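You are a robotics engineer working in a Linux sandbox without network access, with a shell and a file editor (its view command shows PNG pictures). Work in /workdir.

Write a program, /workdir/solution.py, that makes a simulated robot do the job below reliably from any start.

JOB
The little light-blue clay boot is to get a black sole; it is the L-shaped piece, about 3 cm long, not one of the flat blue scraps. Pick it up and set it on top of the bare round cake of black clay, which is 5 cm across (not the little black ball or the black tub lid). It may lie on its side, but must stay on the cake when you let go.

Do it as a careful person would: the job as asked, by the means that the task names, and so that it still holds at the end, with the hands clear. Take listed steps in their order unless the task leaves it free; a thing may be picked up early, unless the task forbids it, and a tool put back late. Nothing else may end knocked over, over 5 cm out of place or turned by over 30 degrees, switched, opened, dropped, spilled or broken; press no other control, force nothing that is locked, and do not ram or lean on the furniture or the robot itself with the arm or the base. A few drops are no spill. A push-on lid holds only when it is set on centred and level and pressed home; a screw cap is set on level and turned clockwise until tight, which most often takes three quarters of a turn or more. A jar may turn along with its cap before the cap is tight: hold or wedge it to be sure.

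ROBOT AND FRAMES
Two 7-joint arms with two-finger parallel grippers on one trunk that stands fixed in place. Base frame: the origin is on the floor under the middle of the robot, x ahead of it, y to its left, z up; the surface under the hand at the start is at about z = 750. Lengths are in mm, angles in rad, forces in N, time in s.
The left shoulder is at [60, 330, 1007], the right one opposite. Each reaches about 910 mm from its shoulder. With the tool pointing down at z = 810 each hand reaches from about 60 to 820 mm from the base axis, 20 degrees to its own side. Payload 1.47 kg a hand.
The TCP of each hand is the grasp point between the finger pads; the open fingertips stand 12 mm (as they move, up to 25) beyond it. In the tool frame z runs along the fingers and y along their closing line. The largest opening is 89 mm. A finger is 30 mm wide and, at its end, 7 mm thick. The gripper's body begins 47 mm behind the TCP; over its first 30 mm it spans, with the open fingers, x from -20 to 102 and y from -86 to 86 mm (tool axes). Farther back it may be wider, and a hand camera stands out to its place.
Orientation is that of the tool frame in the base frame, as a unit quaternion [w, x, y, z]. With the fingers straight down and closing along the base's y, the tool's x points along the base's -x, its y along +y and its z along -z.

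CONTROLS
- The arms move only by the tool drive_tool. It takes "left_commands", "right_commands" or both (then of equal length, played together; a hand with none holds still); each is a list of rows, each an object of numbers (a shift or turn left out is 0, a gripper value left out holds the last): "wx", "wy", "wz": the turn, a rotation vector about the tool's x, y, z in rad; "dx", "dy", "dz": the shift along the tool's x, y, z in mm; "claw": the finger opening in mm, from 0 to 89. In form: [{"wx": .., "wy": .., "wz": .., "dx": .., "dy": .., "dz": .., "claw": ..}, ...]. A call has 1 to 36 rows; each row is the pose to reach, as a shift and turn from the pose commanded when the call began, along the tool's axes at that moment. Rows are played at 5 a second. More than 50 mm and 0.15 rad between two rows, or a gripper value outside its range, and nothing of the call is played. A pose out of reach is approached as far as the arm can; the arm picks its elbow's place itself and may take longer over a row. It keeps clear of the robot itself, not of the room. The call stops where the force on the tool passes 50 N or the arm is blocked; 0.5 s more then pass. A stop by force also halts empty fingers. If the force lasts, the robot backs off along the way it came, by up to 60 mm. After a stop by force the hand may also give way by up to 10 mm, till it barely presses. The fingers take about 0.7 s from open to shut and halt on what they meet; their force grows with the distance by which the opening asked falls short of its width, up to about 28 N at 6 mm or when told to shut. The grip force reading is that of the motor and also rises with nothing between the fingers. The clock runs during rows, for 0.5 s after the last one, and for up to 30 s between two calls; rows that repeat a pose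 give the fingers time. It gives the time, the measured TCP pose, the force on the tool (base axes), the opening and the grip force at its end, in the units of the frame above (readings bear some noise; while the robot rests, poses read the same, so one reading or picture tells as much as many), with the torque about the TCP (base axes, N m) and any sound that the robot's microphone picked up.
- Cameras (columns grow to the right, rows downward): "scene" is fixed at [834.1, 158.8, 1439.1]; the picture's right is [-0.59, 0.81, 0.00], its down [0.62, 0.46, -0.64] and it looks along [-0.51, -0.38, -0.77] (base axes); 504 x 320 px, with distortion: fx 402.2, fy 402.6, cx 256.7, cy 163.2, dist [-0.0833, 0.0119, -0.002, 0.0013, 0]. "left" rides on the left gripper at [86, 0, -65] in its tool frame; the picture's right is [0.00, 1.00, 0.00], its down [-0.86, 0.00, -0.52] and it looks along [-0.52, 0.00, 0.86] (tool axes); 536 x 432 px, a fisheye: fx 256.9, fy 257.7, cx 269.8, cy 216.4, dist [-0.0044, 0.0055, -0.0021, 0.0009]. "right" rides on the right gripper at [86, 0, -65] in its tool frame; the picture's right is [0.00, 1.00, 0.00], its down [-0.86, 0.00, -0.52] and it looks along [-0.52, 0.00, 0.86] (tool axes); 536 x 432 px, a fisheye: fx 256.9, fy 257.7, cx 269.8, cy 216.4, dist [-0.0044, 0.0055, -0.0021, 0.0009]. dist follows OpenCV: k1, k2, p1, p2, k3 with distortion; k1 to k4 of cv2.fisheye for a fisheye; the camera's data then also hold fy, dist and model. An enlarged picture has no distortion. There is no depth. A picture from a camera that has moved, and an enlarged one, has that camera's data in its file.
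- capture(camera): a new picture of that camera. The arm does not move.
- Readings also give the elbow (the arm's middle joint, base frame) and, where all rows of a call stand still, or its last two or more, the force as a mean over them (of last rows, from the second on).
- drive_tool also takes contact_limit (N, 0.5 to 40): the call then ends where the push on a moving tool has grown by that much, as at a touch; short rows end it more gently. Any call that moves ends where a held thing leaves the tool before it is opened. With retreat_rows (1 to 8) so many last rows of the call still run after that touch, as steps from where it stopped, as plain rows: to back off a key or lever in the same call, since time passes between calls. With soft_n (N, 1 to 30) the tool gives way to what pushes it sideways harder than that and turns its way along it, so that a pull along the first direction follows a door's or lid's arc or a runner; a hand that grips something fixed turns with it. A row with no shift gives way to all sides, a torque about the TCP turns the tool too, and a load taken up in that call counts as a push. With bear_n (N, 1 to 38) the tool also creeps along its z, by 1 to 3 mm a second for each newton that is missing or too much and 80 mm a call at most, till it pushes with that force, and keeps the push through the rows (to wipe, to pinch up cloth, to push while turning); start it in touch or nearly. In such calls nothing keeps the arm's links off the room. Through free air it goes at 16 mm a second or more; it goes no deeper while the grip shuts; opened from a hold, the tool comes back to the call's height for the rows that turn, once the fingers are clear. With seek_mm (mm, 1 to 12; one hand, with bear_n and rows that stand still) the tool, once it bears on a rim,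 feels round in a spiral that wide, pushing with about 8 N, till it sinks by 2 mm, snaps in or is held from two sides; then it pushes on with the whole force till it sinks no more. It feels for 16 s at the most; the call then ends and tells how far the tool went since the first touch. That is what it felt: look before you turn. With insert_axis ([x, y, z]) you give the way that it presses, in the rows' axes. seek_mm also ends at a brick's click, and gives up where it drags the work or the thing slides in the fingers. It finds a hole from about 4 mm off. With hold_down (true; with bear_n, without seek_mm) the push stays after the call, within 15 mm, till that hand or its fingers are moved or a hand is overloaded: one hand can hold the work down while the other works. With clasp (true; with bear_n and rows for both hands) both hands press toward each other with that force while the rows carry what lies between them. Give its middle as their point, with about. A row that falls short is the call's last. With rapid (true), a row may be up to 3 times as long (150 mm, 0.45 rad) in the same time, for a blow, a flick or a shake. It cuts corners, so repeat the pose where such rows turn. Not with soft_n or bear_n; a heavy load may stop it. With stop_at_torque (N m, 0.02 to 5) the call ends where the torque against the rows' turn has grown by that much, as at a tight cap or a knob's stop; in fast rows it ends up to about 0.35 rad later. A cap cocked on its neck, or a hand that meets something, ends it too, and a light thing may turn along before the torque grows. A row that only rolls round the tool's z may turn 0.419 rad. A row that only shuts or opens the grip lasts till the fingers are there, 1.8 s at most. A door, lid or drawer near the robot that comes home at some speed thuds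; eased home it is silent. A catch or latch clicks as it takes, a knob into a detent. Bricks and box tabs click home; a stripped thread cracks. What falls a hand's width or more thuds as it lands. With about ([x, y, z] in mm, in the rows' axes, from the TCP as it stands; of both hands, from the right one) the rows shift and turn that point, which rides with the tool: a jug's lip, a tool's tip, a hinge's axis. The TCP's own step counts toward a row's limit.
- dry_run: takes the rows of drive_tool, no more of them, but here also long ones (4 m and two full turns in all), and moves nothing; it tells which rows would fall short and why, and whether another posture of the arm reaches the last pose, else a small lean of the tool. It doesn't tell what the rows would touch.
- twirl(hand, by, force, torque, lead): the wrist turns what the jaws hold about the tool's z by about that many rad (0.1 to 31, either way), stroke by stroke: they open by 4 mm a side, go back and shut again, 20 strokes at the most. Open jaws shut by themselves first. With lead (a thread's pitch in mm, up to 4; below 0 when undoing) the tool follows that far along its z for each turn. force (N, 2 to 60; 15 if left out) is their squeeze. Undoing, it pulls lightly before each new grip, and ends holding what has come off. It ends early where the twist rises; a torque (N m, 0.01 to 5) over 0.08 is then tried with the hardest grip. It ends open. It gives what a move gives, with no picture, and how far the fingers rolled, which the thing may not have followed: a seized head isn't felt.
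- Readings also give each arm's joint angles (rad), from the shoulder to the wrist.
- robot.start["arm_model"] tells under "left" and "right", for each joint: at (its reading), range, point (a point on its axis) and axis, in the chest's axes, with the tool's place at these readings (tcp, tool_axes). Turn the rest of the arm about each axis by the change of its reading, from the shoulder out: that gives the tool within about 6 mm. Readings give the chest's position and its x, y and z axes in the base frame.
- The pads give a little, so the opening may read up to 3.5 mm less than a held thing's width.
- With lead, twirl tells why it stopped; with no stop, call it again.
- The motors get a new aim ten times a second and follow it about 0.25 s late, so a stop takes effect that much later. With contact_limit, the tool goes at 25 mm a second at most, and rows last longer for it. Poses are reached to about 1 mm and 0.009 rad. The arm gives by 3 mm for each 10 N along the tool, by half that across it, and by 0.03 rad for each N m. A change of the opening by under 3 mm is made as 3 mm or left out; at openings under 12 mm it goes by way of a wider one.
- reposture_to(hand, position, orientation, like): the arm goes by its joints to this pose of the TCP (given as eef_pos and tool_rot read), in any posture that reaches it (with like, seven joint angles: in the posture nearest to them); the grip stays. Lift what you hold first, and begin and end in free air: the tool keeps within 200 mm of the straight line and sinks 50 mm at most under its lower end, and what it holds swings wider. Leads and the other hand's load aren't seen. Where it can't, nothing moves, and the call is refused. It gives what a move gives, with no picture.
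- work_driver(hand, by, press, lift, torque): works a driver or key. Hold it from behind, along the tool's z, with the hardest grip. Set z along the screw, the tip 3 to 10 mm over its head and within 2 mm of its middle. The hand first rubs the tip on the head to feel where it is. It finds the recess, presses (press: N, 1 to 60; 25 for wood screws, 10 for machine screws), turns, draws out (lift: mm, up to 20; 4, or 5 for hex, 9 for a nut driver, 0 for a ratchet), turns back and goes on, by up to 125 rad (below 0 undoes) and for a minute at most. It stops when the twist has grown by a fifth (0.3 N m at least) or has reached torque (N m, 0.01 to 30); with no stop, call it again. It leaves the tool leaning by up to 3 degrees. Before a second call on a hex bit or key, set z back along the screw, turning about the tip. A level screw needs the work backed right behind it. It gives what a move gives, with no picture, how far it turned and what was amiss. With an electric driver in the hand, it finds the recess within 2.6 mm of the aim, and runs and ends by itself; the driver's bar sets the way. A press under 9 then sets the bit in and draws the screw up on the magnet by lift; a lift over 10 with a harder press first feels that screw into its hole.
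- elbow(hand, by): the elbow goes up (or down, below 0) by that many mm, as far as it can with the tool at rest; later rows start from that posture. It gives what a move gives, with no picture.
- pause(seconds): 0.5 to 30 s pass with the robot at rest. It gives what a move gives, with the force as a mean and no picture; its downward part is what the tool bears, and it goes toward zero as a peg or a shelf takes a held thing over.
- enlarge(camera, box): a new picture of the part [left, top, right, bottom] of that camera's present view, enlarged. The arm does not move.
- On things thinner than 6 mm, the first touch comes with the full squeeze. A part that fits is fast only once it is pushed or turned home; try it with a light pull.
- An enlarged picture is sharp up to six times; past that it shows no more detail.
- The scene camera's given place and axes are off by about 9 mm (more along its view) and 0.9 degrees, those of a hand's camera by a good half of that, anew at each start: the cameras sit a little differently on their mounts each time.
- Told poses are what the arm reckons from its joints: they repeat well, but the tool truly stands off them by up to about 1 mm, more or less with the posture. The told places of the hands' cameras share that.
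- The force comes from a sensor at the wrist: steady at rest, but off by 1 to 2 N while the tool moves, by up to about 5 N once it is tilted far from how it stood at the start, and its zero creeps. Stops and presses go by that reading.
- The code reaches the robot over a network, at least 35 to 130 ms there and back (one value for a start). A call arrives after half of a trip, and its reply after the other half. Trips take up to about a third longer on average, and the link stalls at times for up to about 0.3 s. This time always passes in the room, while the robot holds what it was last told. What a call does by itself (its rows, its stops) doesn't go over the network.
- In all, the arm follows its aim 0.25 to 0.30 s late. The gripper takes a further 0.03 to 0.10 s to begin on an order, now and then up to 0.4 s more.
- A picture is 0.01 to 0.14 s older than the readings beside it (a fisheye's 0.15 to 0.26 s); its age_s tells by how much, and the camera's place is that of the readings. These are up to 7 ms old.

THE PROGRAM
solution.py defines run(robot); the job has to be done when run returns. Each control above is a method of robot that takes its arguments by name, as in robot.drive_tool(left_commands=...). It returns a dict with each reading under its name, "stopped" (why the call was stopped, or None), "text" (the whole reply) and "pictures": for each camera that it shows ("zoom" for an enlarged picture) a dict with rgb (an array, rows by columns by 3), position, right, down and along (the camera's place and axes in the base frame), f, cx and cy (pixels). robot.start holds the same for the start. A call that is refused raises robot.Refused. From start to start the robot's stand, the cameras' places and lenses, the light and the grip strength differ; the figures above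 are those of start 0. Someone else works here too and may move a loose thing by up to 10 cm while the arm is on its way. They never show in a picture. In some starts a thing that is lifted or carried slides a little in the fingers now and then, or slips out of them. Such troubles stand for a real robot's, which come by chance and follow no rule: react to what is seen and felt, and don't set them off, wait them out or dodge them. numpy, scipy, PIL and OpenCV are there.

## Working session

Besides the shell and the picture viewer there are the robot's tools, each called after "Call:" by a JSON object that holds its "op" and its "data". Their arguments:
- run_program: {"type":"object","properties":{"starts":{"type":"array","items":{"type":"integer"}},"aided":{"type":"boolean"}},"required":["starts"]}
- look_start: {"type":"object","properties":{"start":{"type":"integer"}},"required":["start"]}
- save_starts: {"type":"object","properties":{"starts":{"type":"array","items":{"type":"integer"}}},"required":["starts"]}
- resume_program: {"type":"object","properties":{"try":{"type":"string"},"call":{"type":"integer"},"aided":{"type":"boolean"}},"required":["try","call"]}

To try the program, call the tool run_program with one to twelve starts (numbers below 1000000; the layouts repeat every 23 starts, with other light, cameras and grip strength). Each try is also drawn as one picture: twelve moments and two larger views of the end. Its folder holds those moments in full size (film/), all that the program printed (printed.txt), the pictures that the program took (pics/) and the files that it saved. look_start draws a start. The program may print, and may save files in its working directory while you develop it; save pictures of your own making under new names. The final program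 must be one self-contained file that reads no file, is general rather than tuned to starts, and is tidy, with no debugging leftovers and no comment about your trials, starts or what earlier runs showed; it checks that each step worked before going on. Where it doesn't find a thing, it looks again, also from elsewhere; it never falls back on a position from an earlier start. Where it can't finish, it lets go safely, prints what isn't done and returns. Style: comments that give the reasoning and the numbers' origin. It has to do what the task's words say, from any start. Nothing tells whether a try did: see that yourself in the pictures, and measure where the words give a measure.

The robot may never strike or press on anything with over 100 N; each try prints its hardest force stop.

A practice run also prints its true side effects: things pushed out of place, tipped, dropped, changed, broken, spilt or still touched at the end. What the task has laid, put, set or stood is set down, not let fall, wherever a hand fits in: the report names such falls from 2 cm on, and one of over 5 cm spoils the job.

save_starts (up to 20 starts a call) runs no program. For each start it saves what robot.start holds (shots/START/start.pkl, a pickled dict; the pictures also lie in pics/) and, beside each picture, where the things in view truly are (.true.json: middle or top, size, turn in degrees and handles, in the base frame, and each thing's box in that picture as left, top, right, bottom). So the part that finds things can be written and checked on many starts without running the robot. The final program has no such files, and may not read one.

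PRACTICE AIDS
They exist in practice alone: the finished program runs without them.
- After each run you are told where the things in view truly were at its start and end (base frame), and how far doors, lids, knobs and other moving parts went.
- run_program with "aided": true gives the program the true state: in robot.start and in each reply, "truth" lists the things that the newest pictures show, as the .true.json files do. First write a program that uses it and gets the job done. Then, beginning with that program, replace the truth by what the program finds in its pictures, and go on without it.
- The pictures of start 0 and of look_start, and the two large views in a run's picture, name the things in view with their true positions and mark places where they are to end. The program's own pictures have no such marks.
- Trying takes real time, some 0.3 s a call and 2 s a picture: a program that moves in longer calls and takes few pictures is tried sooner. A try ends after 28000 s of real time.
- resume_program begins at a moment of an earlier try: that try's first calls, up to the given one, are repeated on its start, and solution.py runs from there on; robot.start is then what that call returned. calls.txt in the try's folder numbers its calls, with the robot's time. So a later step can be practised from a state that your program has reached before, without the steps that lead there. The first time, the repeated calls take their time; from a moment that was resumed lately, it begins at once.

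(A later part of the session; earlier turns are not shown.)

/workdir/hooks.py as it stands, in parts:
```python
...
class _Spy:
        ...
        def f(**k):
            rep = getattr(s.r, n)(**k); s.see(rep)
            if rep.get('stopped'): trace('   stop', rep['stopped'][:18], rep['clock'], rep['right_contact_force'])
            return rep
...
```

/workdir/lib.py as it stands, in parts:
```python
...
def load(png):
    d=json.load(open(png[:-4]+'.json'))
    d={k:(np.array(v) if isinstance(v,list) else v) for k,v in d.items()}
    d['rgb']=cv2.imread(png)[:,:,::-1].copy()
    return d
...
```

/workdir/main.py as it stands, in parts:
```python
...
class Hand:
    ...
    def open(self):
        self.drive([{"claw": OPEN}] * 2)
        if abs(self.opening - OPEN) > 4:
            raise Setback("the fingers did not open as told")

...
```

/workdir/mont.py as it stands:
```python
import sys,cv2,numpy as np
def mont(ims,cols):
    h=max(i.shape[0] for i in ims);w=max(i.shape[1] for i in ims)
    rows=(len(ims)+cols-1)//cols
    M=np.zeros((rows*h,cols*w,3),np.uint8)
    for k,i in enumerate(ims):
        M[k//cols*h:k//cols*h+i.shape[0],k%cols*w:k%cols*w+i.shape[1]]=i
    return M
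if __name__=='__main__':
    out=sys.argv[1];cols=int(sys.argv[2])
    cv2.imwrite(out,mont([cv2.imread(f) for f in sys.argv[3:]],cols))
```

Call:
{"op": "run_program", "data": {"starts": [3,4,5,6], "aided": true}}

```text
start 3: the program ran to its end; ended at 144 s after 87 calls; force stops 0; side effects: none; picture: runs/024_start3/film.png
truly, at the start (base frame, mm): smooth clay boot middle [663.0, -139.0, 783.0]; black clay lump middle [530.0, -110.0, 764.0]; tablet next key middle [607.0, -518.0, 852.0], slid to -0.0 (shut 0.0, open 1.0); tablet back key middle [595.0, -506.0, 827.0], slid to -0.0 (shut 0.0, open 1.0); green modelling tool middle [533.0, -278.0, 756.0], turned 37.0 degrees; tablet power key middle [577.0, -487.0, 787.0], slid to -0.0 (shut 0.0, open 1.0); steel detail rod middle [594.0, -320.0, 756.0], turned 36.0 degrees; blue clay ball middle [515.0, 85.0, 769.0]; white tablet middle [658.0, -444.0, 818.0], turned -136.0 degrees; bead bowl middle [490.0, -540.0, 767.0], turned -90.0 degrees; tablet holder middle [661.0, -447.0, 817.0], turned to 0.1 degrees (shut 0.0, open -45.0); big clay offcut middle [602.0, -277.0, 755.0]; white work tile middle [545.0, 110.0, 753.0], turned -88.0 degrees; lamp head middle [702.0, -340.0, 1115.0], turned to 15.0 degrees (shut 0.0, open 30.0); pink tablet case middle [627.0, -412.0, 756.0], turned -136.0 degrees; pink clay ball middle [580.0, 145.0, 768.0]
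truly, at the end (base frame, mm): smooth clay boot middle [532.0, -107.0, 780.0]; black clay lump middle [530.0, -110.0, 764.0]; pointed clay offcut middle [535.0, -179.0, 755.0]; clay trimming middle [505.0, -244.0, 754.0], turned -90.0 degrees; pink clay bead middle [720.0, -107.0, 837.0], turned -108.0 degrees; oval clay offcut middle [648.0, -186.0, 755.0]; clay trimming middle [624.0, -242.0, 754.0], turned -90.0 degrees; green modelling tool middle [533.0, -278.0, 756.0], turned 37.0 degrees; grey craft mat middle [615.0, -249.0, 751.0], turned -90.0 degrees; big clay offcut middle [602.0, -277.0, 755.0]; pink bead stick middle [721.0, -107.0, 796.0], turned -108.0 degrees; beige clay bead middle [735.0, -62.0, 837.0], turned -108.0 degrees; steel detail rod middle [594.0, -320.0, 756.0], turned 36.0 degrees; wooden drying board middle [718.0, -94.0, 765.0], turned -108.0 degrees; beige bead stick middle [736.0, -61.0, 796.0], turned -108.0 degrees; lamp head middle [702.0, -340.0, 1115.0], turned to 15.0 degrees (shut 0.0, open 30.0)
truly, parts that move: tablet next key slides from 0 (shut) to 1 (open) mm: -0 at the start, -0 to -0 on the way, -0 at the end; tablet back key slides from 0 (shut) to 1 (open) mm: -0 at the start, -0 to -0 on the way, -0 at the end; tablet power key slides from 0 (shut) to 1 (open) mm: -0 at the start, -0 to -0 on the way, -0 at the end; tablet holder turns from 0 (shut) to -45 (open) degrees: 0.1 at the start, 0.1 to 0.1 on the way, 0.1 at the end; lamp head turns from 0 (shut) to 30 (open) degrees: 15 at the start, 15 to 15 on the way, 15 at the end; tablet case stand turns from 0 (shut) to -40 (open) degrees: 0 at the start, 0 to 0 on the way, 0 at the end
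Setback: dev.
Done: the boot lies on the cake.

start 4: the program ran to its end; ended at 150 s after 98 calls; force stops 0; side effects: none; picture: runs/024_start4/film.png
truly, at the start (base frame, mm): smooth clay boot middle [663.0, -239.0, 783.0]; black clay lump middle [530.0, -210.0, 764.0]; blue clay ball middle [515.0, -15.0, 769.0]; white work tile middle [545.0, 10.0, 753.0], turned -88.0 degrees; pink clay ball middle [580.0, 45.0, 768.0]; clear clay roller middle [545.0, 113.0, 762.0], turned -89.0 degrees; black clay ball middle [588.0, -25.0, 765.0]; lamp head middle [702.0, -440.0, 1115.0], turned to 15.0 degrees (shut 0.0, open 30.0); clear rolling paddle middle [515.0, 195.0, 767.0], turned -94.0 degrees; blue clay tub lid middle [695.0, -15.0, 792.0], turned -98.0 degrees; white clay tub lid middle [700.0, 90.0, 792.0], turned -90.0 degrees; blue clay tub middle [695.0, -15.0, 772.0], turned -98.0 degrees; kitchen scale tare button middle [622.0, 211.0, 769.0], slid to -0.0 (shut 0.0, open 2.0); white clay tub middle [700.0, 90.0, 772.0], turned -90.0 degrees; green modelling tool middle [533.0, -378.0, 756.0], turned 37.0 degrees; offcut tub lid middle [510.0, 305.0, 792.0], turned -82.0 degrees
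truly, at the end (base frame, mm): smooth clay boot middle [529.0, -214.0, 780.0]; black clay lump middle [530.0, -210.0, 764.0]; pink clay bead middle [720.0, -206.0, 837.0], turned -108.0 degrees; beige clay bead middle [735.0, -161.0, 837.0], turned -108.0 degrees; pointed clay offcut middle [535.0, -279.0, 755.0]; pink bead stick middle [721.0, -207.0, 796.0], turned -108.0 degrees; black clay ball middle [588.0, -25.0, 765.0]; beige bead stick middle [736.0, -161.0, 796.0], turned -108.0 degrees; blue clay ball middle [515.0, -15.0, 769.0]; oval clay offcut middle [648.0, -286.0, 755.0]; wooden drying board middle [718.0, -194.0, 765.0], turned -108.0 degrees; blue clay tub lid middle [695.0, -15.0, 792.0], turned -98.0 degrees; clay trimming middle [505.0, -344.0, 754.0], turned -90.0 degrees; white work tile middle [545.0, 10.0, 753.0], turned -88.0 degrees; clay trimming middle [624.0, -341.0, 754.0], turned -90.0 degrees; clay trimming middle [502.0, -355.0, 753.0], turned -90.0 degrees
truly, parts that move: lamp head turns from 0 (shut) to 30 (open) degrees: 15 at the start, 15 to 15 on the way, 15 at the end; kitchen scale tare button slides from 0 (shut) to 2 (open) mm: -0 at the start, -0 to -0 on the way, -0 at the end; tablet next key slides from 0 (shut) to 1 (open) mm: -0 at the start, -0 to -0 on the way, -0 at the end; tablet back key slides from 0 (shut) to 1 (open) mm: -0 at the start, -0 to -0 on the way, -0 at the end
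Setback: dev.
Done: the boot lies on the cake.

start 5: the program ran to its end; ended at 221 s after 120 calls; force stops 0; side effects: none; picture: runs/024_start5/film.png
truly, at the start (base frame, mm): smooth clay boot middle [663.0, -189.0, 783.0]; black clay lump middle [530.0, -160.0, 764.0]; blue clay ball middle [515.0, 35.0, 769.0]; white work tile middle [545.0, 60.0, 753.0], turned -88.0 degrees; pink clay ball middle [580.0, 95.0, 768.0]; clear clay roller middle [545.0, 163.0, 762.0], turned -89.0 degrees; black clay ball middle [588.0, 25.0, 765.0]; clear rolling paddle middle [515.0, 245.0, 767.0], turned -94.0 degrees; blue clay tub lid middle [695.0, 35.0, 792.0], turned -98.0 degrees; white clay tub lid middle [700.0, 140.0, 792.0], turned -90.0 degrees; blue clay tub middle [695.0, 35.0, 772.0], turned -98.0 degrees; lamp head middle [702.0, -390.0, 1115.0], turned to 15.0 degrees (shut 0.0, open 30.0); white clay tub middle [700.0, 140.0, 772.0], turned -90.0 degrees; kitchen scale tare button middle [622.0, 261.0, 769.0], slid to -0.0 (shut 0.0, open 2.0); offcut tub lid middle [510.0, 355.0, 792.0], turned -82.0 degrees; green modelling tool middle [533.0, -328.0, 756.0], turned 37.0 degrees
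truly, at the end (base frame, mm): smooth clay boot middle [535.0, -160.0, 780.0]; black clay lump middle [530.0, -160.0, 764.0]; pointed clay offcut middle [535.0, -229.0, 755.0]; pink clay bead middle [720.0, -157.0, 837.0], turned -108.0 degrees; beige clay bead middle [735.0, -112.0, 837.0], turned -108.0 degrees; oval clay offcut middle [648.0, -236.0, 755.0]; pink bead stick middle [721.0, -157.0, 796.0], turned -108.0 degrees; clay trimming middle [505.0, -294.0, 754.0], turned -90.0 degrees; clay trimming middle [624.0, -292.0, 754.0], turned -90.0 degrees; grey craft mat middle [615.0, -299.0, 751.0], turned -90.0 degrees; clay trimming middle [600.0, -309.0, 753.0], turned -90.0 degrees; beige bead stick middle [736.0, -111.0, 796.0], turned -108.0 degrees; green modelling tool middle [533.0, -328.0, 756.0], turned 37.0 degrees; wooden drying board middle [718.0, -144.0, 765.0], turned -108.0 degrees; big clay offcut middle [602.0, -327.0, 755.0]; black clay ball middle [588.0, 25.0, 765.0]
truly, parts that move: lamp head turns from 0 (shut) to 30 (open) degrees: 15 at the start, 15 to 15 on the way, 15 at the end; kitchen scale tare button slides from 0 (shut) to 2 (open) mm: -0 at the start, -0 to -0 on the way, -0 at the end
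Setback: dev.
Setback: the boot did not come up with the fingers.
Done: the boot lies on the cake.

start 6: the program ran to its end; ended at 136 s after 87 calls; force stops 0; side effects: none; picture: runs/024_start6/film.png
truly, at the start (base frame, mm): smooth clay boot middle [663.0, -139.0, 783.0]; black clay lump middle [530.0, -110.0, 764.0]; blue clay ball middle [515.0, 85.0, 769.0]; white work tile middle [545.0, 110.0, 753.0], turned -88.0 degrees; green modelling tool middle [533.0, -278.0, 756.0], turned 37.0 degrees; black clay ball middle [588.0, 75.0, 765.0]; pink clay ball middle [580.0, 145.0, 768.0]; tablet back key middle [595.0, -506.0, 827.0], slid to -0.0 (shut 0.0, open 1.0); steel detail rod middle [594.0, -320.0, 756.0], turned 36.0 degrees; tablet next key middle [607.0, -518.0, 852.0], slid to -0.0 (shut 0.0, open 1.0); tablet power key middle [577.0, -487.0, 787.0], slid to -0.0 (shut 0.0, open 1.0); clear clay roller middle [545.0, 213.0, 762.0], turned -89.0 degrees; bead bowl middle [490.0, -540.0, 767.0], turned -90.0 degrees; big clay offcut middle [602.0, -277.0, 755.0]; white tablet middle [658.0, -444.0, 818.0], turned -136.0 degrees; tablet holder middle [661.0, -447.0, 817.0], turned to 0.1 degrees (shut 0.0, open -45.0)
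truly, at the end (base frame, mm): smooth clay boot middle [535.0, -111.0, 780.0]; black clay lump middle [530.0, -110.0, 764.0]; pointed clay offcut middle [535.0, -179.0, 755.0]; pink clay bead middle [720.0, -107.0, 837.0], turned -108.0 degrees; clay trimming middle [505.0, -244.0, 754.0], turned -90.0 degrees; oval clay offcut middle [648.0, -186.0, 755.0]; clay trimming middle [624.0, -241.0, 754.0], turned -90.0 degrees; green modelling tool middle [533.0, -278.0, 756.0], turned 37.0 degrees; grey craft mat middle [615.0, -249.0, 751.0], turned -90.0 degrees; big clay offcut middle [602.0, -277.0, 755.0]; pink bead stick middle [721.0, -107.0, 796.0], turned -108.0 degrees; beige clay bead middle [735.0, -61.0, 837.0], turned -108.0 degrees; steel detail rod middle [594.0, -320.0, 756.0], turned 36.0 degrees; wooden drying board middle [718.0, -94.0, 765.0], turned -108.0 degrees; beige bead stick middle [736.0, -61.0, 796.0], turned -108.0 degrees; lamp head middle [702.0, -340.0, 1115.0], turned to 15.0 degrees (shut 0.0, open 30.0)
truly, parts that move: tablet back key slides from 0 (shut) to 1 (open) mm: -0 at the start, -0 to -0 on the way, -0 at the end; tablet next key slides from 0 (shut) to 1 (open) mm: -0 at the start, -0 to -0 on the way, -0 at the end; tablet power key slides from 0 (shut) to 1 (open) mm: -0 at the start, -0 to -0 on the way, -0 at the end; tablet holder turns from 0 (shut) to -45 (open) degrees: 0.1 at the start, 0.1 to 0.1 on the way, 0.1 at the end; lamp head turns from 0 (shut) to 30 (open) degrees: 15 at the start, 15 to 15 on the way, 15 at the end
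Setback: dev.
Done: the boot lies on the cake.
```

```bash
cd /workdir && for s in 3 4 5 6; do echo "== $s"; sed -n '/PARAM/,$p' runs/024_start$s/log.txt | grep 'PARAM\|set \|touch\|length\|closed\|lift\|cake cake\|spot cake' | sed 's/ bot=.*//; s/, 0.0, 0.0, 0.0//; s/[()]//g' | cut -c1-70 | awk 'NR<=22' | paste -sd'|' ; done
```

```text
== 3
PARAM boot turned by 200|set True 752.28 753.00|spot cake [0.85, 0.72, 0.61] [0.93]|touch True 753.05 754.60|length 24.54 24.54 -0.95 96.16 0, 0, -4|closed 22.60 22.44|lift 22.60 [0.75, 0.31]|PARAM cake seems at 20, 35|cake cake [531.6, -110.2, 766.1] m=0.957|cake cake [531.7, -110.8, 766.3] m=0.975|set True 772.89 777.32|spot cake [0.81, 0.72] [0.91]
== 4
PARAM boot turned by 45|set True 752.89 753.00|set True 753.09 753.00|set True 752.99 753.00|spot cake [0.87] [0.96]|touch True 754.04 752.85|length 23.96 23.96 0.25 296.50 0, 0, -4|closed 21.60 21.86|lift 21.60 [0.63, 0.31]|PARAM cake seems at -90, 0|spot cake [0.94, 0.73, 0.65, 0.65] [0.91]|cake cake [525.5, -206.4, 766.1] m=0.915|cake cake [529.5, -209.3, 766.3] m=0.940|cake cake [529.6, -209.2, 766.5] m=0.941|set True 774.08 777.49|spot cake [0.77] [0.89]
== 5
PARAM boot turned by 255|set True 752.49 753.00|spot cake [0.89, 0.65, 0.63] [0.96]|touch True 753.13 752.88|length 24.61 24.61 0.24 333.65 0, 0, -4|closed 22.00 22.51|lift 22.00 [0.24, 0.56]|spot cake [0.88, 0.63] [0.96]|touch True 753.15 748.85|length 18.91 18.91 -0.07 345.75 0, 0, -4|closed 16.40 16.51|lift 16.40 [0.58, 0.29]|PARAM cake seems at 60, -60|spot cake [0.97, 0.75, 0.65, 0.62] [0.97]|cake cake [530.8, -160.0, 765.3] m=0.970|cake cake [530.5, -160.0, 765.5] m=0.978|set True 773.24 776.47|spot cake [0.81, 0.68, 0.65, 0.63, 0.6] [0.92]
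== 6
PARAM boot turned by 120|set True 751.99 753.00|spot cake [0.87, 0.71, 0.66, 0.6] [0.96]|touch True 752.64 752.85|length 24.06 24.06 0.98 15.63 0, 0, -4|closed 21.60 21.96|lift 21.60 [0.6, 0.28]|PARAM cake seems at -10, -95|spot cake [0.94, 0.65, 0.64, 0.61] [0.96]|cake cake [529.2, -110.2, 764.6] m=0.957|cake cake [530.3, -109.9, 764.8] m=0.974|set True 772.68 775.76|spot cake [0.69, 0.66] [0.87]
```

```bash
cd /workdir && grep -n -A8 'length 24.61' runs/024_start5/log.txt | cut -c1-120; awk '$1>=62 && $1<=76' runs/024_start5/calls.txt | paste -sd' '; python3 - <<'E'
import glob,cv2
from mont import mont
fs=sorted(glob.glob(f'runs/024_start5/pics/*_zoom.png'))
fs=[f for f in fs if 55<int(f.split('/')[-1][:3])<100]
print([f.split('/')[-1][:3] for f in fs])
pick=fs[:4]+fs[-3:-1]
cv2.imwrite('v/a.png',mont([cv2.putText(cv2.resize(cv2.imread(f),(280,280),interpolation=cv2.INTER_AREA),f.split('/')[-1][:3],(3,14),0,.5,(0,255,255),1) for f in pick],6))
E
```

```text
37:length 24.61 24.61 0.24 333.65 (0, 0, -4)
38-   TRUTH smooth clay boot [595.0, -196.0, 759.0] 765.00
39-closed 22.00 22.51
40-lift 22.00 [((0.24), (0.56))]
41-spot boot [(0.85), (0.84)] [(0.79), (0.88)]
42-stereo boot [601.5, -194.9, 758.9, 76.9, 6.1, 90.9] m=0.874 bot=753.5 err=[6.5, 1.1, -0.1]
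43-spot cake [(0.88), (0.63)] [(0.96)]
44-stereo cake [531.1, -160.5, 764.9, 0.0, 0.0, 0.0] m=0.969 bot=753.9 err=[1.1, -0.5, 0.9]
45-hover boot [598.5, -193.1, 761.3, 76.1, 4.9, 11.4] m=0.863 bot=748.8 err=[3.5, 2.9, 2.3]
62 124.6 s drive_tool 63 124.7 s enlarge 64 126.0 s drive_tool 65 128.2 s drive_tool 66 131.4 s drive_tool 67 136.5 s drive_tool 68 140.6 s drive_tool 69 140.7 s capture 70 141.1 s enlarge 71 141.4 s enlarge 72 143.4 s drive_tool 73 143.5 s enlarge 74 144.9 s drive_tool 75 145.0 s capture 76 145.2 s enlarge
['056', '059', '062', '064', '071', '076', '081', '090', '091', '093', '096', '098']
```

View /workdir/v/a.png

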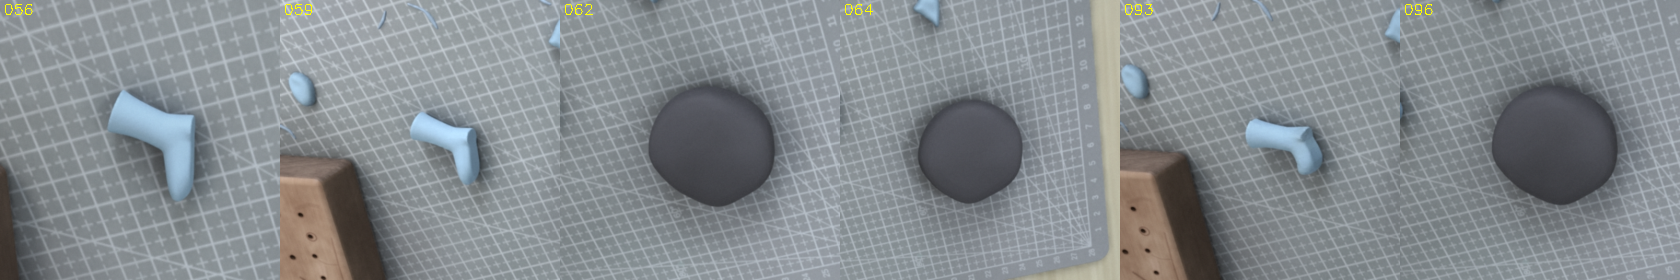

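```bash
cd /workdir; cat > solution.py <<'E'
import numpy as np, json
def run(robot):
    out={}
    def d(rows):
        r=robot.drive_tool(right_commands=rows); return r['clock'],r['right_opening'],r['right_gripper_force']
    s=1
    for name,frm,n,moving in (('small_moving',26.3,120,1),('long_moving',40,80,1),('small_plain',26.3,80,0),('long_plain',40,60,0)):
        L=out[name]=[]
        for k in range(n):
            a=d([{'claw':frm}]); s=-s
            b=d([{'claw':22.8,'dz':2.0*s*moving}])
            r=robot.pause(seconds=0.5)
            L.append([a[1],round(b[0]-a[0],2),b[1],r['right_opening'],b[2]])
        json.dump(out,open('out.json','w'))
E
```

```text
(no output)
```

Call:
{"op": "run_program", "data": {"starts": [5], "aided": true}}

```text
start 5: the program ran to its end; ended at 1186 s after 1020 calls; force stops 0; side effects: none; picture: runs/025_start5/film.png
truly, at the start (base frame, mm): smooth clay boot middle [663.0, -189.0, 783.0]; black clay lump middle [530.0, -160.0, 764.0]; blue clay ball middle [515.0, 35.0, 769.0]; white work tile middle [545.0, 60.0, 753.0], turned -88.0 degrees; pink clay ball middle [580.0, 95.0, 768.0]; clear clay roller middle [545.0, 163.0, 762.0], turned -89.0 degrees; black clay ball middle [588.0, 25.0, 765.0]; clear rolling paddle middle [515.0, 245.0, 767.0], turned -94.0 degrees; blue clay tub lid middle [695.0, 35.0, 792.0], turned -98.0 degrees; white clay tub lid middle [700.0, 140.0, 792.0], turned -90.0 degrees; blue clay tub middle [695.0, 35.0, 772.0], turned -98.0 degrees; lamp head middle [702.0, -390.0, 1115.0], turned to 15.0 degrees (shut 0.0, open 30.0); white clay tub middle [700.0, 140.0, 772.0], turned -90.0 degrees; kitchen scale tare button middle [622.0, 261.0, 769.0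], slid to -0.0 (shut 0.0, open 2.0); offcut tub lid middle [510.0, 355.0, 792.0], turned -82.0 degrees; green modelling tool middle [533.0, -328.0, 756.0], turned 37.0 degrees
truly, at the end (base frame, mm): smooth clay boot middle [663.0, -189.0, 783.0]; black clay lump middle [530.0, -160.0, 764.0]; blue clay ball middle [515.0, 35.0, 769.0]; white work tile middle [545.0, 60.0, 753.0], turned -88.0 degrees; pink clay ball middle [580.0, 95.0, 768.0]; clear clay roller middle [545.0, 163.0, 762.0], turned -89.0 degrees; black clay ball middle [588.0, 25.0, 765.0]; clear rolling paddle middle [515.0, 245.0, 767.0], turned -94.0 degrees; blue clay tub lid middle [695.0, 35.0, 792.0], turned -98.0 degrees; white clay tub lid middle [700.0, 140.0, 792.0], turned -90.0 degrees; blue clay tub middle [695.0, 35.0, 772.0], turned -98.0 degrees; lamp head middle [702.0, -390.0, 1115.0], turned to 15.0 degrees (shut 0.0, open 30.0); white clay tub middle [700.0, 140.0, 772.0], turned -90.0 degrees; kitchen scale tare button middle [622.0, 261.0, 769.0], slid to -0.0 (shut 0.0, open 2.0); offcut tub lid middle [510.0, 355.0, 792.0], turned -82.0 degrees; green modelling tool middle [533.0, -328.0, 756.0], turned 37.0 degrees
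truly, parts that move: lamp head turns from 0 (shut) to 30 (open) degrees: 15 at the start, 15 to 15 on the way, 15 at the end; kitchen scale tare button slides from 0 (shut) to 2 (open) mm: -0 at the start, -0 to -0 on the way, -0 at the end
```

```bash
cd /workdir && python3 - <<'E'
import json,numpy as np,collections as C
o=json.load(open('runs/025_start5/out.json'))
for k,L in o.items():
    L=np.array(L); print(k,len(L))
    print('  dur',sorted(C.Counter(L[:,1].round(1).tolist()).items()))
    print('  end',sorted(C.Counter((L[:,2]*2).round().__truediv__(2).tolist()).items()))
    print('  aft',sorted(C.Counter((L[:,3]*2).round().__truediv__(2).tolist()).items()))
    print('  odd',[r.tolist() for r in L if abs(r[2]-22.8)>1.2 or abs(r[3]-22.8)>1.2][:10])
E
```

```text
small_moving 120
  dur [(0.8, 16), (0.9, 18), (1.4, 61), (1.5, 25)]
  end [(22.0, 1), (22.5, 51), (23.0, 68)]
  aft [(22.0, 1), (22.5, 51), (23.0, 68)]
  odd []
long_moving 80
  dur [(0.8, 7), (0.9, 8), (1.4, 43), (1.5, 22)]
  end [(23.0, 80)]
  aft [(23.0, 80)]
  odd []
small_plain 80
  dur [(0.8, 12), (0.9, 12), (1.1, 1), (1.4, 35), (1.5, 19), (1.6, 1)]
  end [(23.0, 80)]
  aft [(23.0, 80)]
  odd []
long_plain 60
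  dur [(1.0, 20), (1.1, 33), (1.3, 6), (1.5, 1)]
  end [(23.0, 60)]
  aft [(23.0, 60)]
  odd []
```

```bash
cd /workdir && cat > solution.py <<'E'
import numpy as np
def run(robot):
    def show(r):
        t=[t for t in r['truth'] if 'boot' in t['name']][0]; c=np.array(t['corners'])
        print(r['clock'],r['right_opening'],r['right_gripper_force'],t['centre'],round(float(np.ptp(c[:,:2]@[-.96,.27])),1), r['text'][-200:].replace('\n',' ')[:0])
    show(robot.start)
    show(robot.drive_tool(right_commands=[{'claw':25.4}]*4))
E
```

```text
(no output)
```

Call:
{"op": "resume_program", "data": {"try": "runs/012_start22", "call": 24, "aided": true}}

```text
start 22: the program ran to its end; ended at 35 s after 1 calls; force stops 0; side effects: boot is still touched; picture: runs/026_start22/film.png
truly, at the start (base frame, mm): smooth clay boot middle [663.0, -189.0, 783.0]; black clay lump middle [530.0, -160.0, 764.0]; blue clay ball middle [515.0, 35.0, 769.0]; white work tile middle [545.0, 60.0, 753.0], turned -88.0 degrees; pink clay ball middle [580.0, 95.0, 768.0]; black clay ball middle [588.0, 25.0, 765.0]; lamp head middle [702.0, -390.0, 1115.0], turned to 15.0 degrees (shut 0.0, open 30.0); clear clay roller middle [545.0, 163.0, 762.0], turned -89.0 degrees; blue clay tub lid middle [695.0, 35.0, 792.0], turned -98.0 degrees; clear rolling paddle middle [515.0, 245.0, 767.0], turned -94.0 degrees; blue clay tub middle [695.0, 35.0, 772.0], turned -98.0 degrees; white clay tub lid middle [700.0, 140.0, 792.0], turned -90.0 degrees; tablet next key middle [607.0, -568.0, 852.0], slid to -0.0 (shut 0.0, open 1.0); tablet back key middle [595.0, -556.0, 827.0], slid to -0.0 (shut 0.0, open 1.0); white clay tub middle [700.0, 140.0, 772.0],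 turned -90.0 degrees; green modelling tool middle [533.0, -328.0, 756.0], turned 37.0 degrees
truly, at the end (base frame, mm): smooth clay boot middle [664.0, -189.0, 783.0]; black clay lump middle [530.0, -160.0, 764.0]; clay trimming middle [672.0, -222.0, 753.0], turned -90.0 degrees; pink bead stick middle [721.0, -157.0, 796.0], turned -108.0 degrees; oval clay offcut middle [648.0, -236.0, 755.0]; pink clay bead middle [720.0, -157.0, 837.0], turned -108.0 degrees; wooden drying board middle [718.0, -144.0, 765.0], turned -108.0 degrees; clay trimming middle [602.0, -251.0, 753.0], turned -90.0 degrees; beige bead stick middle [736.0, -111.0, 796.0], turned -108.0 degrees; clay trimming middle [652.0, -282.0, 754.0], turned -90.0 degrees; beige clay bead middle [735.0, -112.0, 837.0], turned -108.0 degrees; clay trimming middle [586.0, -248.0, 753.0], turned -90.0 degrees; clay trimming middle [624.0, -292.0, 754.0], turned -90.0 degrees; grey craft mat middle [615.0, -299.0, 751.0], turned -90.0 degrees; clay trimming middle [568.0, -277.0, 753.0], turned -90.0 degrees; pointed clay offcut middle [535.0, -229.0, 755.0]
truly, parts that move: lamp head turns from 0 (shut) to 30 (open) degrees: 15 at the start, 15 to 15 on the way, 15 at the end; tablet next key slides from 0 (shut) to 1 (open) mm: -0 at the start, -0 to -0 on the way, -0 at the end; tablet back key slides from 0 (shut) to 1 (open) mm: -0 at the start, -0 to -0 on the way, -0 at the end
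33.5 40.0 0.1 [663.0, -189.0, 783.0] 25.1 
35.1 24.8 0.0 [664.0, -189.0, 783.0] 22.8
```

```bash
cd /workdir && grep PARAM runs/012_start22/log.txt; cat > solution.py <<'E'
import numpy as np, json
def run(robot):
    out={}
    def d(rows):
        r=robot.drive_tool(right_commands=rows); return r['clock'],r['right_opening'],r['right_gripper_force']
    def trial(name,frm,rows):
        a=d([{'claw':frm}]); b=d(rows); r=robot.pause(seconds=0.5)
        out.setdefault(name,[]).append([rows[-1]['claw'],round(b[0]-a[0],2),b[1],r['right_opening'],b[2]])
    for k in range(40):
        trial('long',40,[{'claw':22.8}])
        trial('small',26.3,[{'claw':22.8}])
        trial('mid',30,[{'claw':22.8}])
    for c in np.arange(22,24.6,0.1):
        trial('sweep_long',40,[{'claw':round(float(c),1)}])
        trial('sweep_small',float(c)+3.5,[{'claw':round(float(c),1)}])
    json.dump(out,open('out.json','w'))
E
```

```text
PARAM 6 1.70
```

Call:
{"op": "run_program", "data": {"starts": [22], "aided": true}}

```text
start 22: the program ran to its end; ended at 547 s after 522 calls; force stops 0; side effects: none; picture: runs/027_start22/film.png
truly, at the start (base frame, mm): smooth clay boot middle [663.0, -189.0, 783.0]; black clay lump middle [530.0, -160.0, 764.0]; blue clay ball middle [515.0, 35.0, 769.0]; white work tile middle [545.0, 60.0, 753.0], turned -88.0 degrees; pink clay ball middle [580.0, 95.0, 768.0]; black clay ball middle [588.0, 25.0, 765.0]; lamp head middle [702.0, -390.0, 1115.0], turned to 15.0 degrees (shut 0.0, open 30.0); clear clay roller middle [545.0, 163.0, 762.0], turned -89.0 degrees; blue clay tub lid middle [695.0, 35.0, 792.0], turned -98.0 degrees; clear rolling paddle middle [515.0, 245.0, 767.0], turned -94.0 degrees; blue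 clay tub middle [695.0, 35.0, 772.0], turned -98.0 degrees; white clay tub lid middle [700.0, 140.0, 792.0], turned -90.0 degrees; tablet next key middle [607.0, -568.0, 852.0], slid to -0.0 (shut 0.0, open 1.0); tablet back key middle [595.0, -556.0, 827.0], slid to -0.0 (shut 0.0, open 1.0); white clay tub middle [700.0, 140.0, 772.0], turned -90.0 degrees; green modelling tool middle [533.0, -328.0, 756.0], turned 37.0 degrees
truly, at the end (base frame, mm): smooth clay boot middle [663.0, -189.0, 783.0]; black clay lump middle [530.0, -160.0, 764.0]; blue clay ball middle [515.0, 35.0, 769.0]; white work tile middle [545.0, 60.0, 753.0], turned -88.0 degrees; pink clay ball middle [580.0, 95.0, 768.0]; black clay ball middle [588.0, 25.0, 765.0]; lamp head middle [702.0, -390.0, 1115.0], turned to 15.0 degrees (shut 0.0, open 30.0); clear clay roller middle [545.0, 163.0, 762.0], turned -89.0 degrees; blue clay tub lid middle [695.0, 35.0, 792.0], turned -98.0 degrees; clear rolling paddle middle [515.0, 245.0, 767.0], turned -94.0 degrees; blue clay tub middle [695.0, 35.0, 772.0], turned -98.0 degrees; white clay tub lid middle [700.0, 140.0, 792.0], turned -90.0 degrees; tablet next key middle [607.0, -568.0, 852.0], slid to -0.0 (shut 0.0, open 1.0); tablet back key middle [595.0, -556.0, 827.0], slid to -0.0 (shut 0.0, open 1.0); white clay tub middle [700.0, 140.0, 772.0], turned -90.0 degrees; green modelling tool middle [533.0, -328.0, 756.0], turned 37.0 degrees
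truly, parts that move: lamp head turns from 0 (shut) to 30 (open) degrees: 15 at the start, 15 to 15 on the way, 15 at the end; tablet next key slides from 0 (shut) to 1 (open) mm: -0 at the start, -0 to -0 on the way, -0 at the end; tablet back key slides from 0 (shut) to 1 (open) mm: -0 at the start, -0 to -0 on the way, -0 at the end
```

```bash
cd /workdir && python3 - <<'E'
import json,numpy as np,collections as C
o=json.load(open('runs/027_start22/out.json'))
for k,L in o.items():
    L=np.array(L); print(k,len(L))
    print('  dur',sorted(C.Counter(L[:,1].round(1).tolist()).items()))
    if 'sweep' in k: print('  ',(L[:,3]-L[:,0]).round(1).tolist())
    else: print('  end',sorted(C.Counter(L[:,2].round(1).tolist()).items())); print('  chg',sorted(C.Counter((L[:,3]-L[:,2]).round(1).tolist()).items()))
E
```

```text
long 40
  dur [(0.9, 4), (1.0, 35), (1.2, 1)]
  end [(22.9, 40)]
  chg [(0.0, 40)]
small 40
  dur [(0.7, 2), (0.8, 20), (0.9, 1), (1.0, 6), (1.1, 1), (1.3, 1), (1.4, 7), (1.5, 1), (1.6, 1)]
  end [(22.9, 40)]
  chg [(0.0, 40)]
mid 40
  dur [(1.0, 37), (1.1, 1), (1.2, 1), (1.4, 1)]
  end [(22.9, 40)]
  chg [(0.0, 40)]
sweep_long 27
  dur [(0.9, 2), (1.0, 23), (1.2, 2)]
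   [-0.4, -0.5, -0.6, 0.6, 0.5, 0.4, 0.3, 0.2, 0.1, 0.0, -0.1, -0.2, -0.3, 0.3, 0.2, 0.1, 0.0, -0.1, -0.2, -0.3, -0.4, -0.5, -0.6, 0.5, 0.4, 0.3, 0.2]
sweep_small 27
  dur [(0.7, 3), (0.8, 8), (0.9, 3), (1.3, 6), (1.4, 7)]
   [-0.4, -0.5, -0.6, 0.6, 0.5, 0.4, 0.3, 0.2, 0.1, 0.0, -0.1, -0.2, -0.3, 0.3, 0.2, 0.1, 0.0, -0.1, -0.2, -0.3, -0.4, -0.5, -0.6, -0.7, 0.4, 0.3, 0.2]
```

```bash
cd /workdir; cat > solution.py <<'E'
import numpy as np
def run(robot):
    def show(r):
        t=[t for t in r.get('truth',[]) if 'boot' in t['name']]
        print(r['clock'],r['right_opening'],r['right_gripper_force'],[(t['centre'],round(float(np.ptp(np.array(t['corners'])[:,:2]@[-.96,.27])),1)) for t in t])
    show(robot.drive_tool(right_commands=[{'claw':22.81}]))
    show(robot.drive_tool(right_commands=[{'claw':22.81}]*3))
    show(robot.drive_tool(right_commands=[{'dz':-3.0*k} for k in (1,2,3,4,4)]))
    show(robot.drive_tool(right_commands=[{'claw':40}]))
    for a in (19,18,15):
        robot.drive_tool(right_commands=[{'claw':a}]); print(a,robot.drive_tool(right_commands=[{'claw':22.81}])['right_opening'])
E
```

```text
(no output)
```

Call:
{"op": "resume_program", "data": {"try": "runs/012_start22", "call": 24, "aided": true}}

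```text
start 22: the program ran to its end; ended at 46 s after 10 calls; force stops 0; side effects: none; picture: runs/028_start22/film.png
truly, at the start (base frame, mm): smooth clay boot middle [663.0, -189.0, 783.0]; black clay lump middle [530.0, -160.0, 764.0]; blue clay ball middle [515.0, 35.0, 769.0]; white work tile middle [545.0, 60.0, 753.0], turned -88.0 degrees; pink clay ball middle [580.0, 95.0, 768.0]; black clay ball middle [588.0, 25.0, 765.0]; lamp head middle [702.0, -390.0, 1115.0], turned to 15.0 degrees (shut 0.0, open 30.0); clear clay roller middle [545.0, 163.0, 762.0], turned -89.0 degrees; blue clay tub lid middle [695.0, 35.0, 792.0], turned -98.0 degrees; clear rolling paddle middle [515.0, 245.0, 767.0], turned -94.0 degrees; blue clay tub middle [695.0, 35.0, 772.0], turned -98.0 degrees; white clay tub lid middle [700.0, 140.0, 792.0], turned -90.0 degrees; tablet next key middle [607.0, -568.0, 852.0], slid to -0.0 (shut 0.0, open 1.0); tablet back key middle [595.0, -556.0, 827.0], slid to -0.0 (shut 0.0, open 1.0); white clay tub middle [700.0, 140.0, 772.0], turned -90.0 degrees; green modelling tool middle [533.0, -328.0, 756.0], turned 37.0 degrees
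truly, at the end (base frame, mm): smooth clay boot middle [662.0, -191.0, 784.0]; black clay lump middle [530.0, -160.0, 764.0]; pink bead stick middle [721.0, -157.0, 796.0], turned -108.0 degrees; pink clay bead middle [720.0, -157.0, 837.0], turned -108.0 degrees; clay trimming middle [672.0, -222.0, 753.0], turned -90.0 degrees; oval clay offcut middle [648.0, -236.0, 755.0]; wooden drying board middle [718.0, -144.0, 765.0], turned -108.0 degrees; beige clay bead middle [735.0, -112.0, 837.0], turned -108.0 degrees; clay trimming middle [602.0, -251.0, 753.0], turned -90.0 degrees; beige bead stick middle [736.0, -111.0, 796.0], turned -108.0 degrees; clay trimming middle [652.0, -282.0, 754.0], turned -90.0 degrees; clay trimming middle [586.0, -248.0, 753.0], turned -90.0 degrees; clay trimming middle [624.0, -292.0, 754.0], turned -90.0 degrees; grey craft mat middle [615.0, -299.0, 751.0], turned -90.0 degrees; clay trimming middle [568.0, -277.0, 753.0], turned -90.0 degrees; pointed clay offcut middle [535.0, -229.0, 755.0]
truly, parts that move: lamp head turns from 0 (shut) to 30 (open) degrees: 15 at the start, 15 to 15 on the way, 15 at the end; tablet next key slides from 0 (shut) to 1 (open) mm: -0 at the start, -0 to -0 on the way, -0 at the end; tablet back key slides from 0 (shut) to 1 (open) mm: -0 at the start, -0 to -0 on the way, -0 at the end
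35.3 23.2 0.0 [([662.0, -191.0, 784.0], 18.8)]
36.5 23.2 0.0 [([662.0, -191.0, 784.0], 18.8)]
38.1 23.2 0.0 [([662.0, -191.0, 784.0], 17.5)]
39.1 40.0 0.0 [([662.0, -191.0, 784.0], 17.5)]
19 23.2
18 23.2
15 23.2
```

```bash
cd /workdir && cat > solution.py <<'E'
import numpy as np
def run(robot):
    t0=[robot.start['clock']]
    def d(c):
        r=robot.drive_tool(right_commands=[{'claw':c}])
        t=[t for t in r.get('truth',[]) if 'boot' in t['name']]
        s=(c,round(r['clock']-t0[0],1),r['right_opening'],[round(float(np.ptp(np.array(t['corners'])[:,:2]@[-.96,.27])),1) for t in t]); t0[0]=r['clock']
        return s
    print(d(23.2))
    for c in (23.2,)*6+(22.3,)*6:
        d(40); print(d(c),end=' ')
E
```

```text
(no output)
```

Call:
{"op": "resume_program", "data": {"try": "runs/012_start22", "call": 24, "aided": true}}

```text
start 22: the program ran to its end; ended at 64 s after 25 calls; force stops 0; side effects: boot is still touched; picture: runs/029_start22/film.png
truly, at the start (base frame, mm): smooth clay boot middle [663.0, -189.0, 783.0]; black clay lump middle [530.0, -160.0, 764.0]; blue clay ball middle [515.0, 35.0, 769.0]; white work tile middle [545.0, 60.0, 753.0], turned -88.0 degrees; pink clay ball middle [580.0, 95.0, 768.0]; black clay ball middle [588.0, 25.0, 765.0]; lamp head middle [702.0, -390.0, 1115.0], turned to 15.0 degrees (shut 0.0, open 30.0); clear clay roller middle [545.0, 163.0, 762.0], turned -89.0 degrees; blue clay tub lid middle [695.0, 35.0, 792.0], turned -98.0 degrees; clear rolling paddle middle [515.0, 245.0, 767.0], turned -94.0 degrees; blue clay tub middle [695.0, 35.0, 772.0], turned -98.0 degrees; white clay tub lid middle [700.0, 140.0, 792.0], turned -90.0 degrees; tablet next key middle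 [607.0, -568.0, 852.0], slid to -0.0 (shut 0.0, open 1.0); tablet back key middle [595.0, -556.0, 827.0], slid to -0.0 (shut 0.0, open 1.0); white clay tub middle [700.0, 140.0, 772.0], turned -90.0 degrees; green modelling tool middle [533.0, -328.0, 756.0], turned 37.0 degrees
truly, at the end (base frame, mm): smooth clay boot middle [663.0, -190.0, 783.0]; black clay lump middle [530.0, -160.0, 764.0]; clay trimming middle [672.0, -222.0, 753.0], turned -90.0 degrees; pink bead stick middle [721.0, -157.0, 796.0], turned -108.0 degrees; oval clay offcut middle [648.0, -236.0, 755.0]; pink clay bead middle [720.0, -157.0, 837.0], turned -108.0 degrees; wooden drying board middle [718.0, -144.0, 765.0], turned -108.0 degrees; clay trimming middle [602.0, -251.0, 753.0], turned -90.0 degrees; beige bead stick middle [736.0, -111.0, 796.0], turned -108.0 degrees; clay trimming middle [652.0, -282.0, 754.0], turned -90.0 degrees; beige clay bead middle [735.0, -112.0, 837.0], turned -108.0 degrees; clay trimming middle [586.0, -248.0, 753.0], turned -90.0 degrees; clay trimming middle [624.0, -292.0, 754.0], turned -90.0 degrees; grey craft mat middle [615.0, -299.0, 751.0], turned -90.0 degrees; clay trimming middle [568.0, -277.0, 753.0], turned -90.0 degrees; pointed clay offcut middle [535.0, -229.0, 755.0]
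truly, parts that move: lamp head turns from 0 (shut) to 30 (open) degrees: 15 at the start, 15 to 15 on the way, 15 at the end; tablet next key slides from 0 (shut) to 1 (open) mm: -0 at the start, -0 to -0 on the way, -0 at the end; tablet back key slides from 0 (shut) to 1 (open) mm: -0 at the start, -0 to -0 on the way, -0 at the end
(23.2, 5.6, 22.9, [21.8])
(23.2, 1.0, 22.9, [21.9]) (23.2, 1.0, 22.9, [21.9]) (23.2, 1.0, 22.9, [21.6]) (23.2, 1.0, 23.2, [21.6]) (23.2, 1.0, 23.2, [21.6]) (23.2, 1.0, 23.2, [21.6]) (22.3, 1.0, 22.0, [21.6]) (22.3, 1.2, 22.0, [21.6]) (22.3, 1.2, 22.3, [21.6]) (22.3, 1.0, 22.3, [21.6]) (22.3, 1.0, 22.3, [21.6]) (22.3, 1.0, 22.3, [21.6])
```

```bash
cd /workdir && ls runs | tail -3 && wc -l main.py && cat runs/029_start22/calls.txt | sed -n '23,27p' && cat > solution.py <<'E'
import numpy as np
def run(robot):
    def show(r):
        t=[t for t in r.get('truth',[]) if 'boot' in t['name']]
        print(r['clock'],r['right_opening'],r['right_gripper_force'],[(t['centre'],round(float(np.ptp(np.array(t['corners'])[:,:2]@[-.96,.27])),1)) for t in t])
    show(robot.drive_tool(right_commands=[{'claw':23.2}]))
E
```

```text
027_start22
028_start22
029_start22
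680 main.py
23 32.3 s enlarge
24 33.5 s drive_tool
25 39.1 s drive_tool
26 40.1 s drive_tool
27 41.1 s drive_tool
```

Call:
{"op": "resume_program", "data": {"try": "runs/012_start22", "call": 24, "aided": true}}

```text
start 22: the program ran to its end; ended at 39 s after 1 calls; force stops 0; side effects: boot is still touched; picture: runs/030_start22/film.png
truly, at the start (base frame, mm): smooth clay boot middle [663.0, -189.0, 783.0]; black clay lump middle [530.0, -160.0, 764.0]; blue clay ball middle [515.0, 35.0, 769.0]; white work tile middle [545.0, 60.0, 753.0], turned -88.0 degrees; pink clay ball middle [580.0, 95.0, 768.0]; black clay ball middle [588.0, 25.0, 765.0]; lamp head middle [702.0, -390.0, 1115.0], turned to 15.0 degrees (shut 0.0, open 30.0); clear clay roller middle [545.0, 163.0, 762.0], turned -89.0 degrees; blue clay tub lid middle [695.0, 35.0, 792.0], turned -98.0 degrees; clear rolling paddle middle [515.0, 245.0, 767.0], turned -94.0 degrees; blue clay tub middle [695.0, 35.0, 772.0], turned -98.0 degrees; white clay tub lid middle [700.0, 140.0, 792.0], turned -90.0 degrees; tablet next key middle [607.0, -568.0, 852.0], slid to -0.0 (shut 0.0, open 1.0); tablet back key middle [595.0, -556.0, 827.0], slid to -0.0 (shut 0.0, open 1.0); white clay tub middle [700.0, 140.0, 772.0], turned -90.0 degrees; green modelling tool middle [533.0, -328.0, 756.0], turned 37.0 degrees
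truly, at the end (base frame, mm): smooth clay boot middle [664.0, -190.0, 783.0]; black clay lump middle [530.0, -160.0, 764.0]; clay trimming middle [672.0, -222.0, 753.0], turned -90.0 degrees; pink bead stick middle [721.0, -157.0, 796.0], turned -108.0 degrees; oval clay offcut middle [648.0, -236.0, 755.0]; pink clay bead middle [720.0, -157.0, 837.0], turned -108.0 degrees; wooden drying board middle [718.0, -144.0, 765.0], turned -108.0 degrees; clay trimming middle [602.0, -251.0, 753.0], turned -90.0 degrees; beige bead stick middle [736.0, -111.0, 796.0], turned -108.0 degrees; clay trimming middle [652.0, -282.0, 754.0], turned -90.0 degrees; beige clay bead middle [735.0, -112.0, 837.0], turned -108.0 degrees; clay trimming middle [586.0, -248.0, 753.0], turned -90.0 degrees; clay trimming middle [624.0, -292.0, 754.0], turned -90.0 degrees; grey craft mat middle [615.0, -299.0, 751.0], turned -90.0 degrees; clay trimming middle [568.0, -277.0, 753.0], turned -90.0 degrees; pointed clay offcut middle [535.0, -229.0, 755.0]
truly, parts that move: lamp head turns from 0 (shut) to 30 (open) degrees: 15 at the start, 15 to 15 on the way, 15 at the end; tablet next key slides from 0 (shut) to 1 (open) mm: -0 at the start, -0 to -0 on the way, -0 at the end; tablet back key slides from 0 (shut) to 1 (open) mm: -0 at the start, -0 to -0 on the way, -0 at the end
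39.1 22.9 0.0 [([664.0, -190.0, 783.0], 21.8)]
```

```bash
cd /workdir && python3 - <<'E'
import glob,re
for d in sorted(glob.glob('runs/01[128]_start*')+glob.glob('runs/02[0-4]_start*')):
    try: C=[l.split() for l in open(d+'/calls.txt')]
    except: continue
    if len(C)<30: continue
    t=[float(c[1]) for c in C]; n=[c[3] for c in C]
    # first 'enlarge, drive, drive, drive, enlarge' after call 20 = straddle look, centre, close, lift, look
    i=[k for k in range(20,len(n)-4) if n[k:k+5]==['enlarge']+['drive_tool']*3+['enlarge'] and t[k+1]-t[k]<2.5 and 1.8<t[k+3]-t[k+2]<2.3]
    print(d[5:], [round(t[k+2]-t[k+1],1) for k in i],end='; ')
E
```

```text
011_start16 []; 011_start17 []; 012_start18 [1.5]; 012_start19 [1.6]; 012_start20 [1.6]; 012_start21 [1.6]; 012_start22 [1.8, 1.5]; 012_start23 [1.6]; 012_start24 [1.7]; 012_start25 [1.7]; 012_start26 [1.6]; 012_start27 [1.6]; 012_start28 [6.3]; 012_start29 [1.7]; 018_start30 [1.6]; 018_start31 [1.6]; 018_start32 [1.6]; 020_start33 [1.6, 1.9]; 020_start34 [1.9]; 020_start35 [1.6, 2.1]; 021_start34 [1.7, 2.1]; 021_start35 [1.8]; 021_start36 [6.4, 1.8, 2.2]; 021_start37 [1.7, 2.0]; 022_start2 [3.0, 3.1]; 022_start38 [3.2, 3.8]; 022_start39 [2.2, 2.4]; 023_start34 [1.7, 2.8, 2.1]; 023_start35 [1.6, 1.9]; 023_start36 [1.6]; 023_start37 [1.7]; 024_start3 [1.9, 1.7]; 024_start4 [1.5, 1.8]; 024_start5 [6.5, 2.4, 2.4]; 024_start6 [1.6, 6.6]; 
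```

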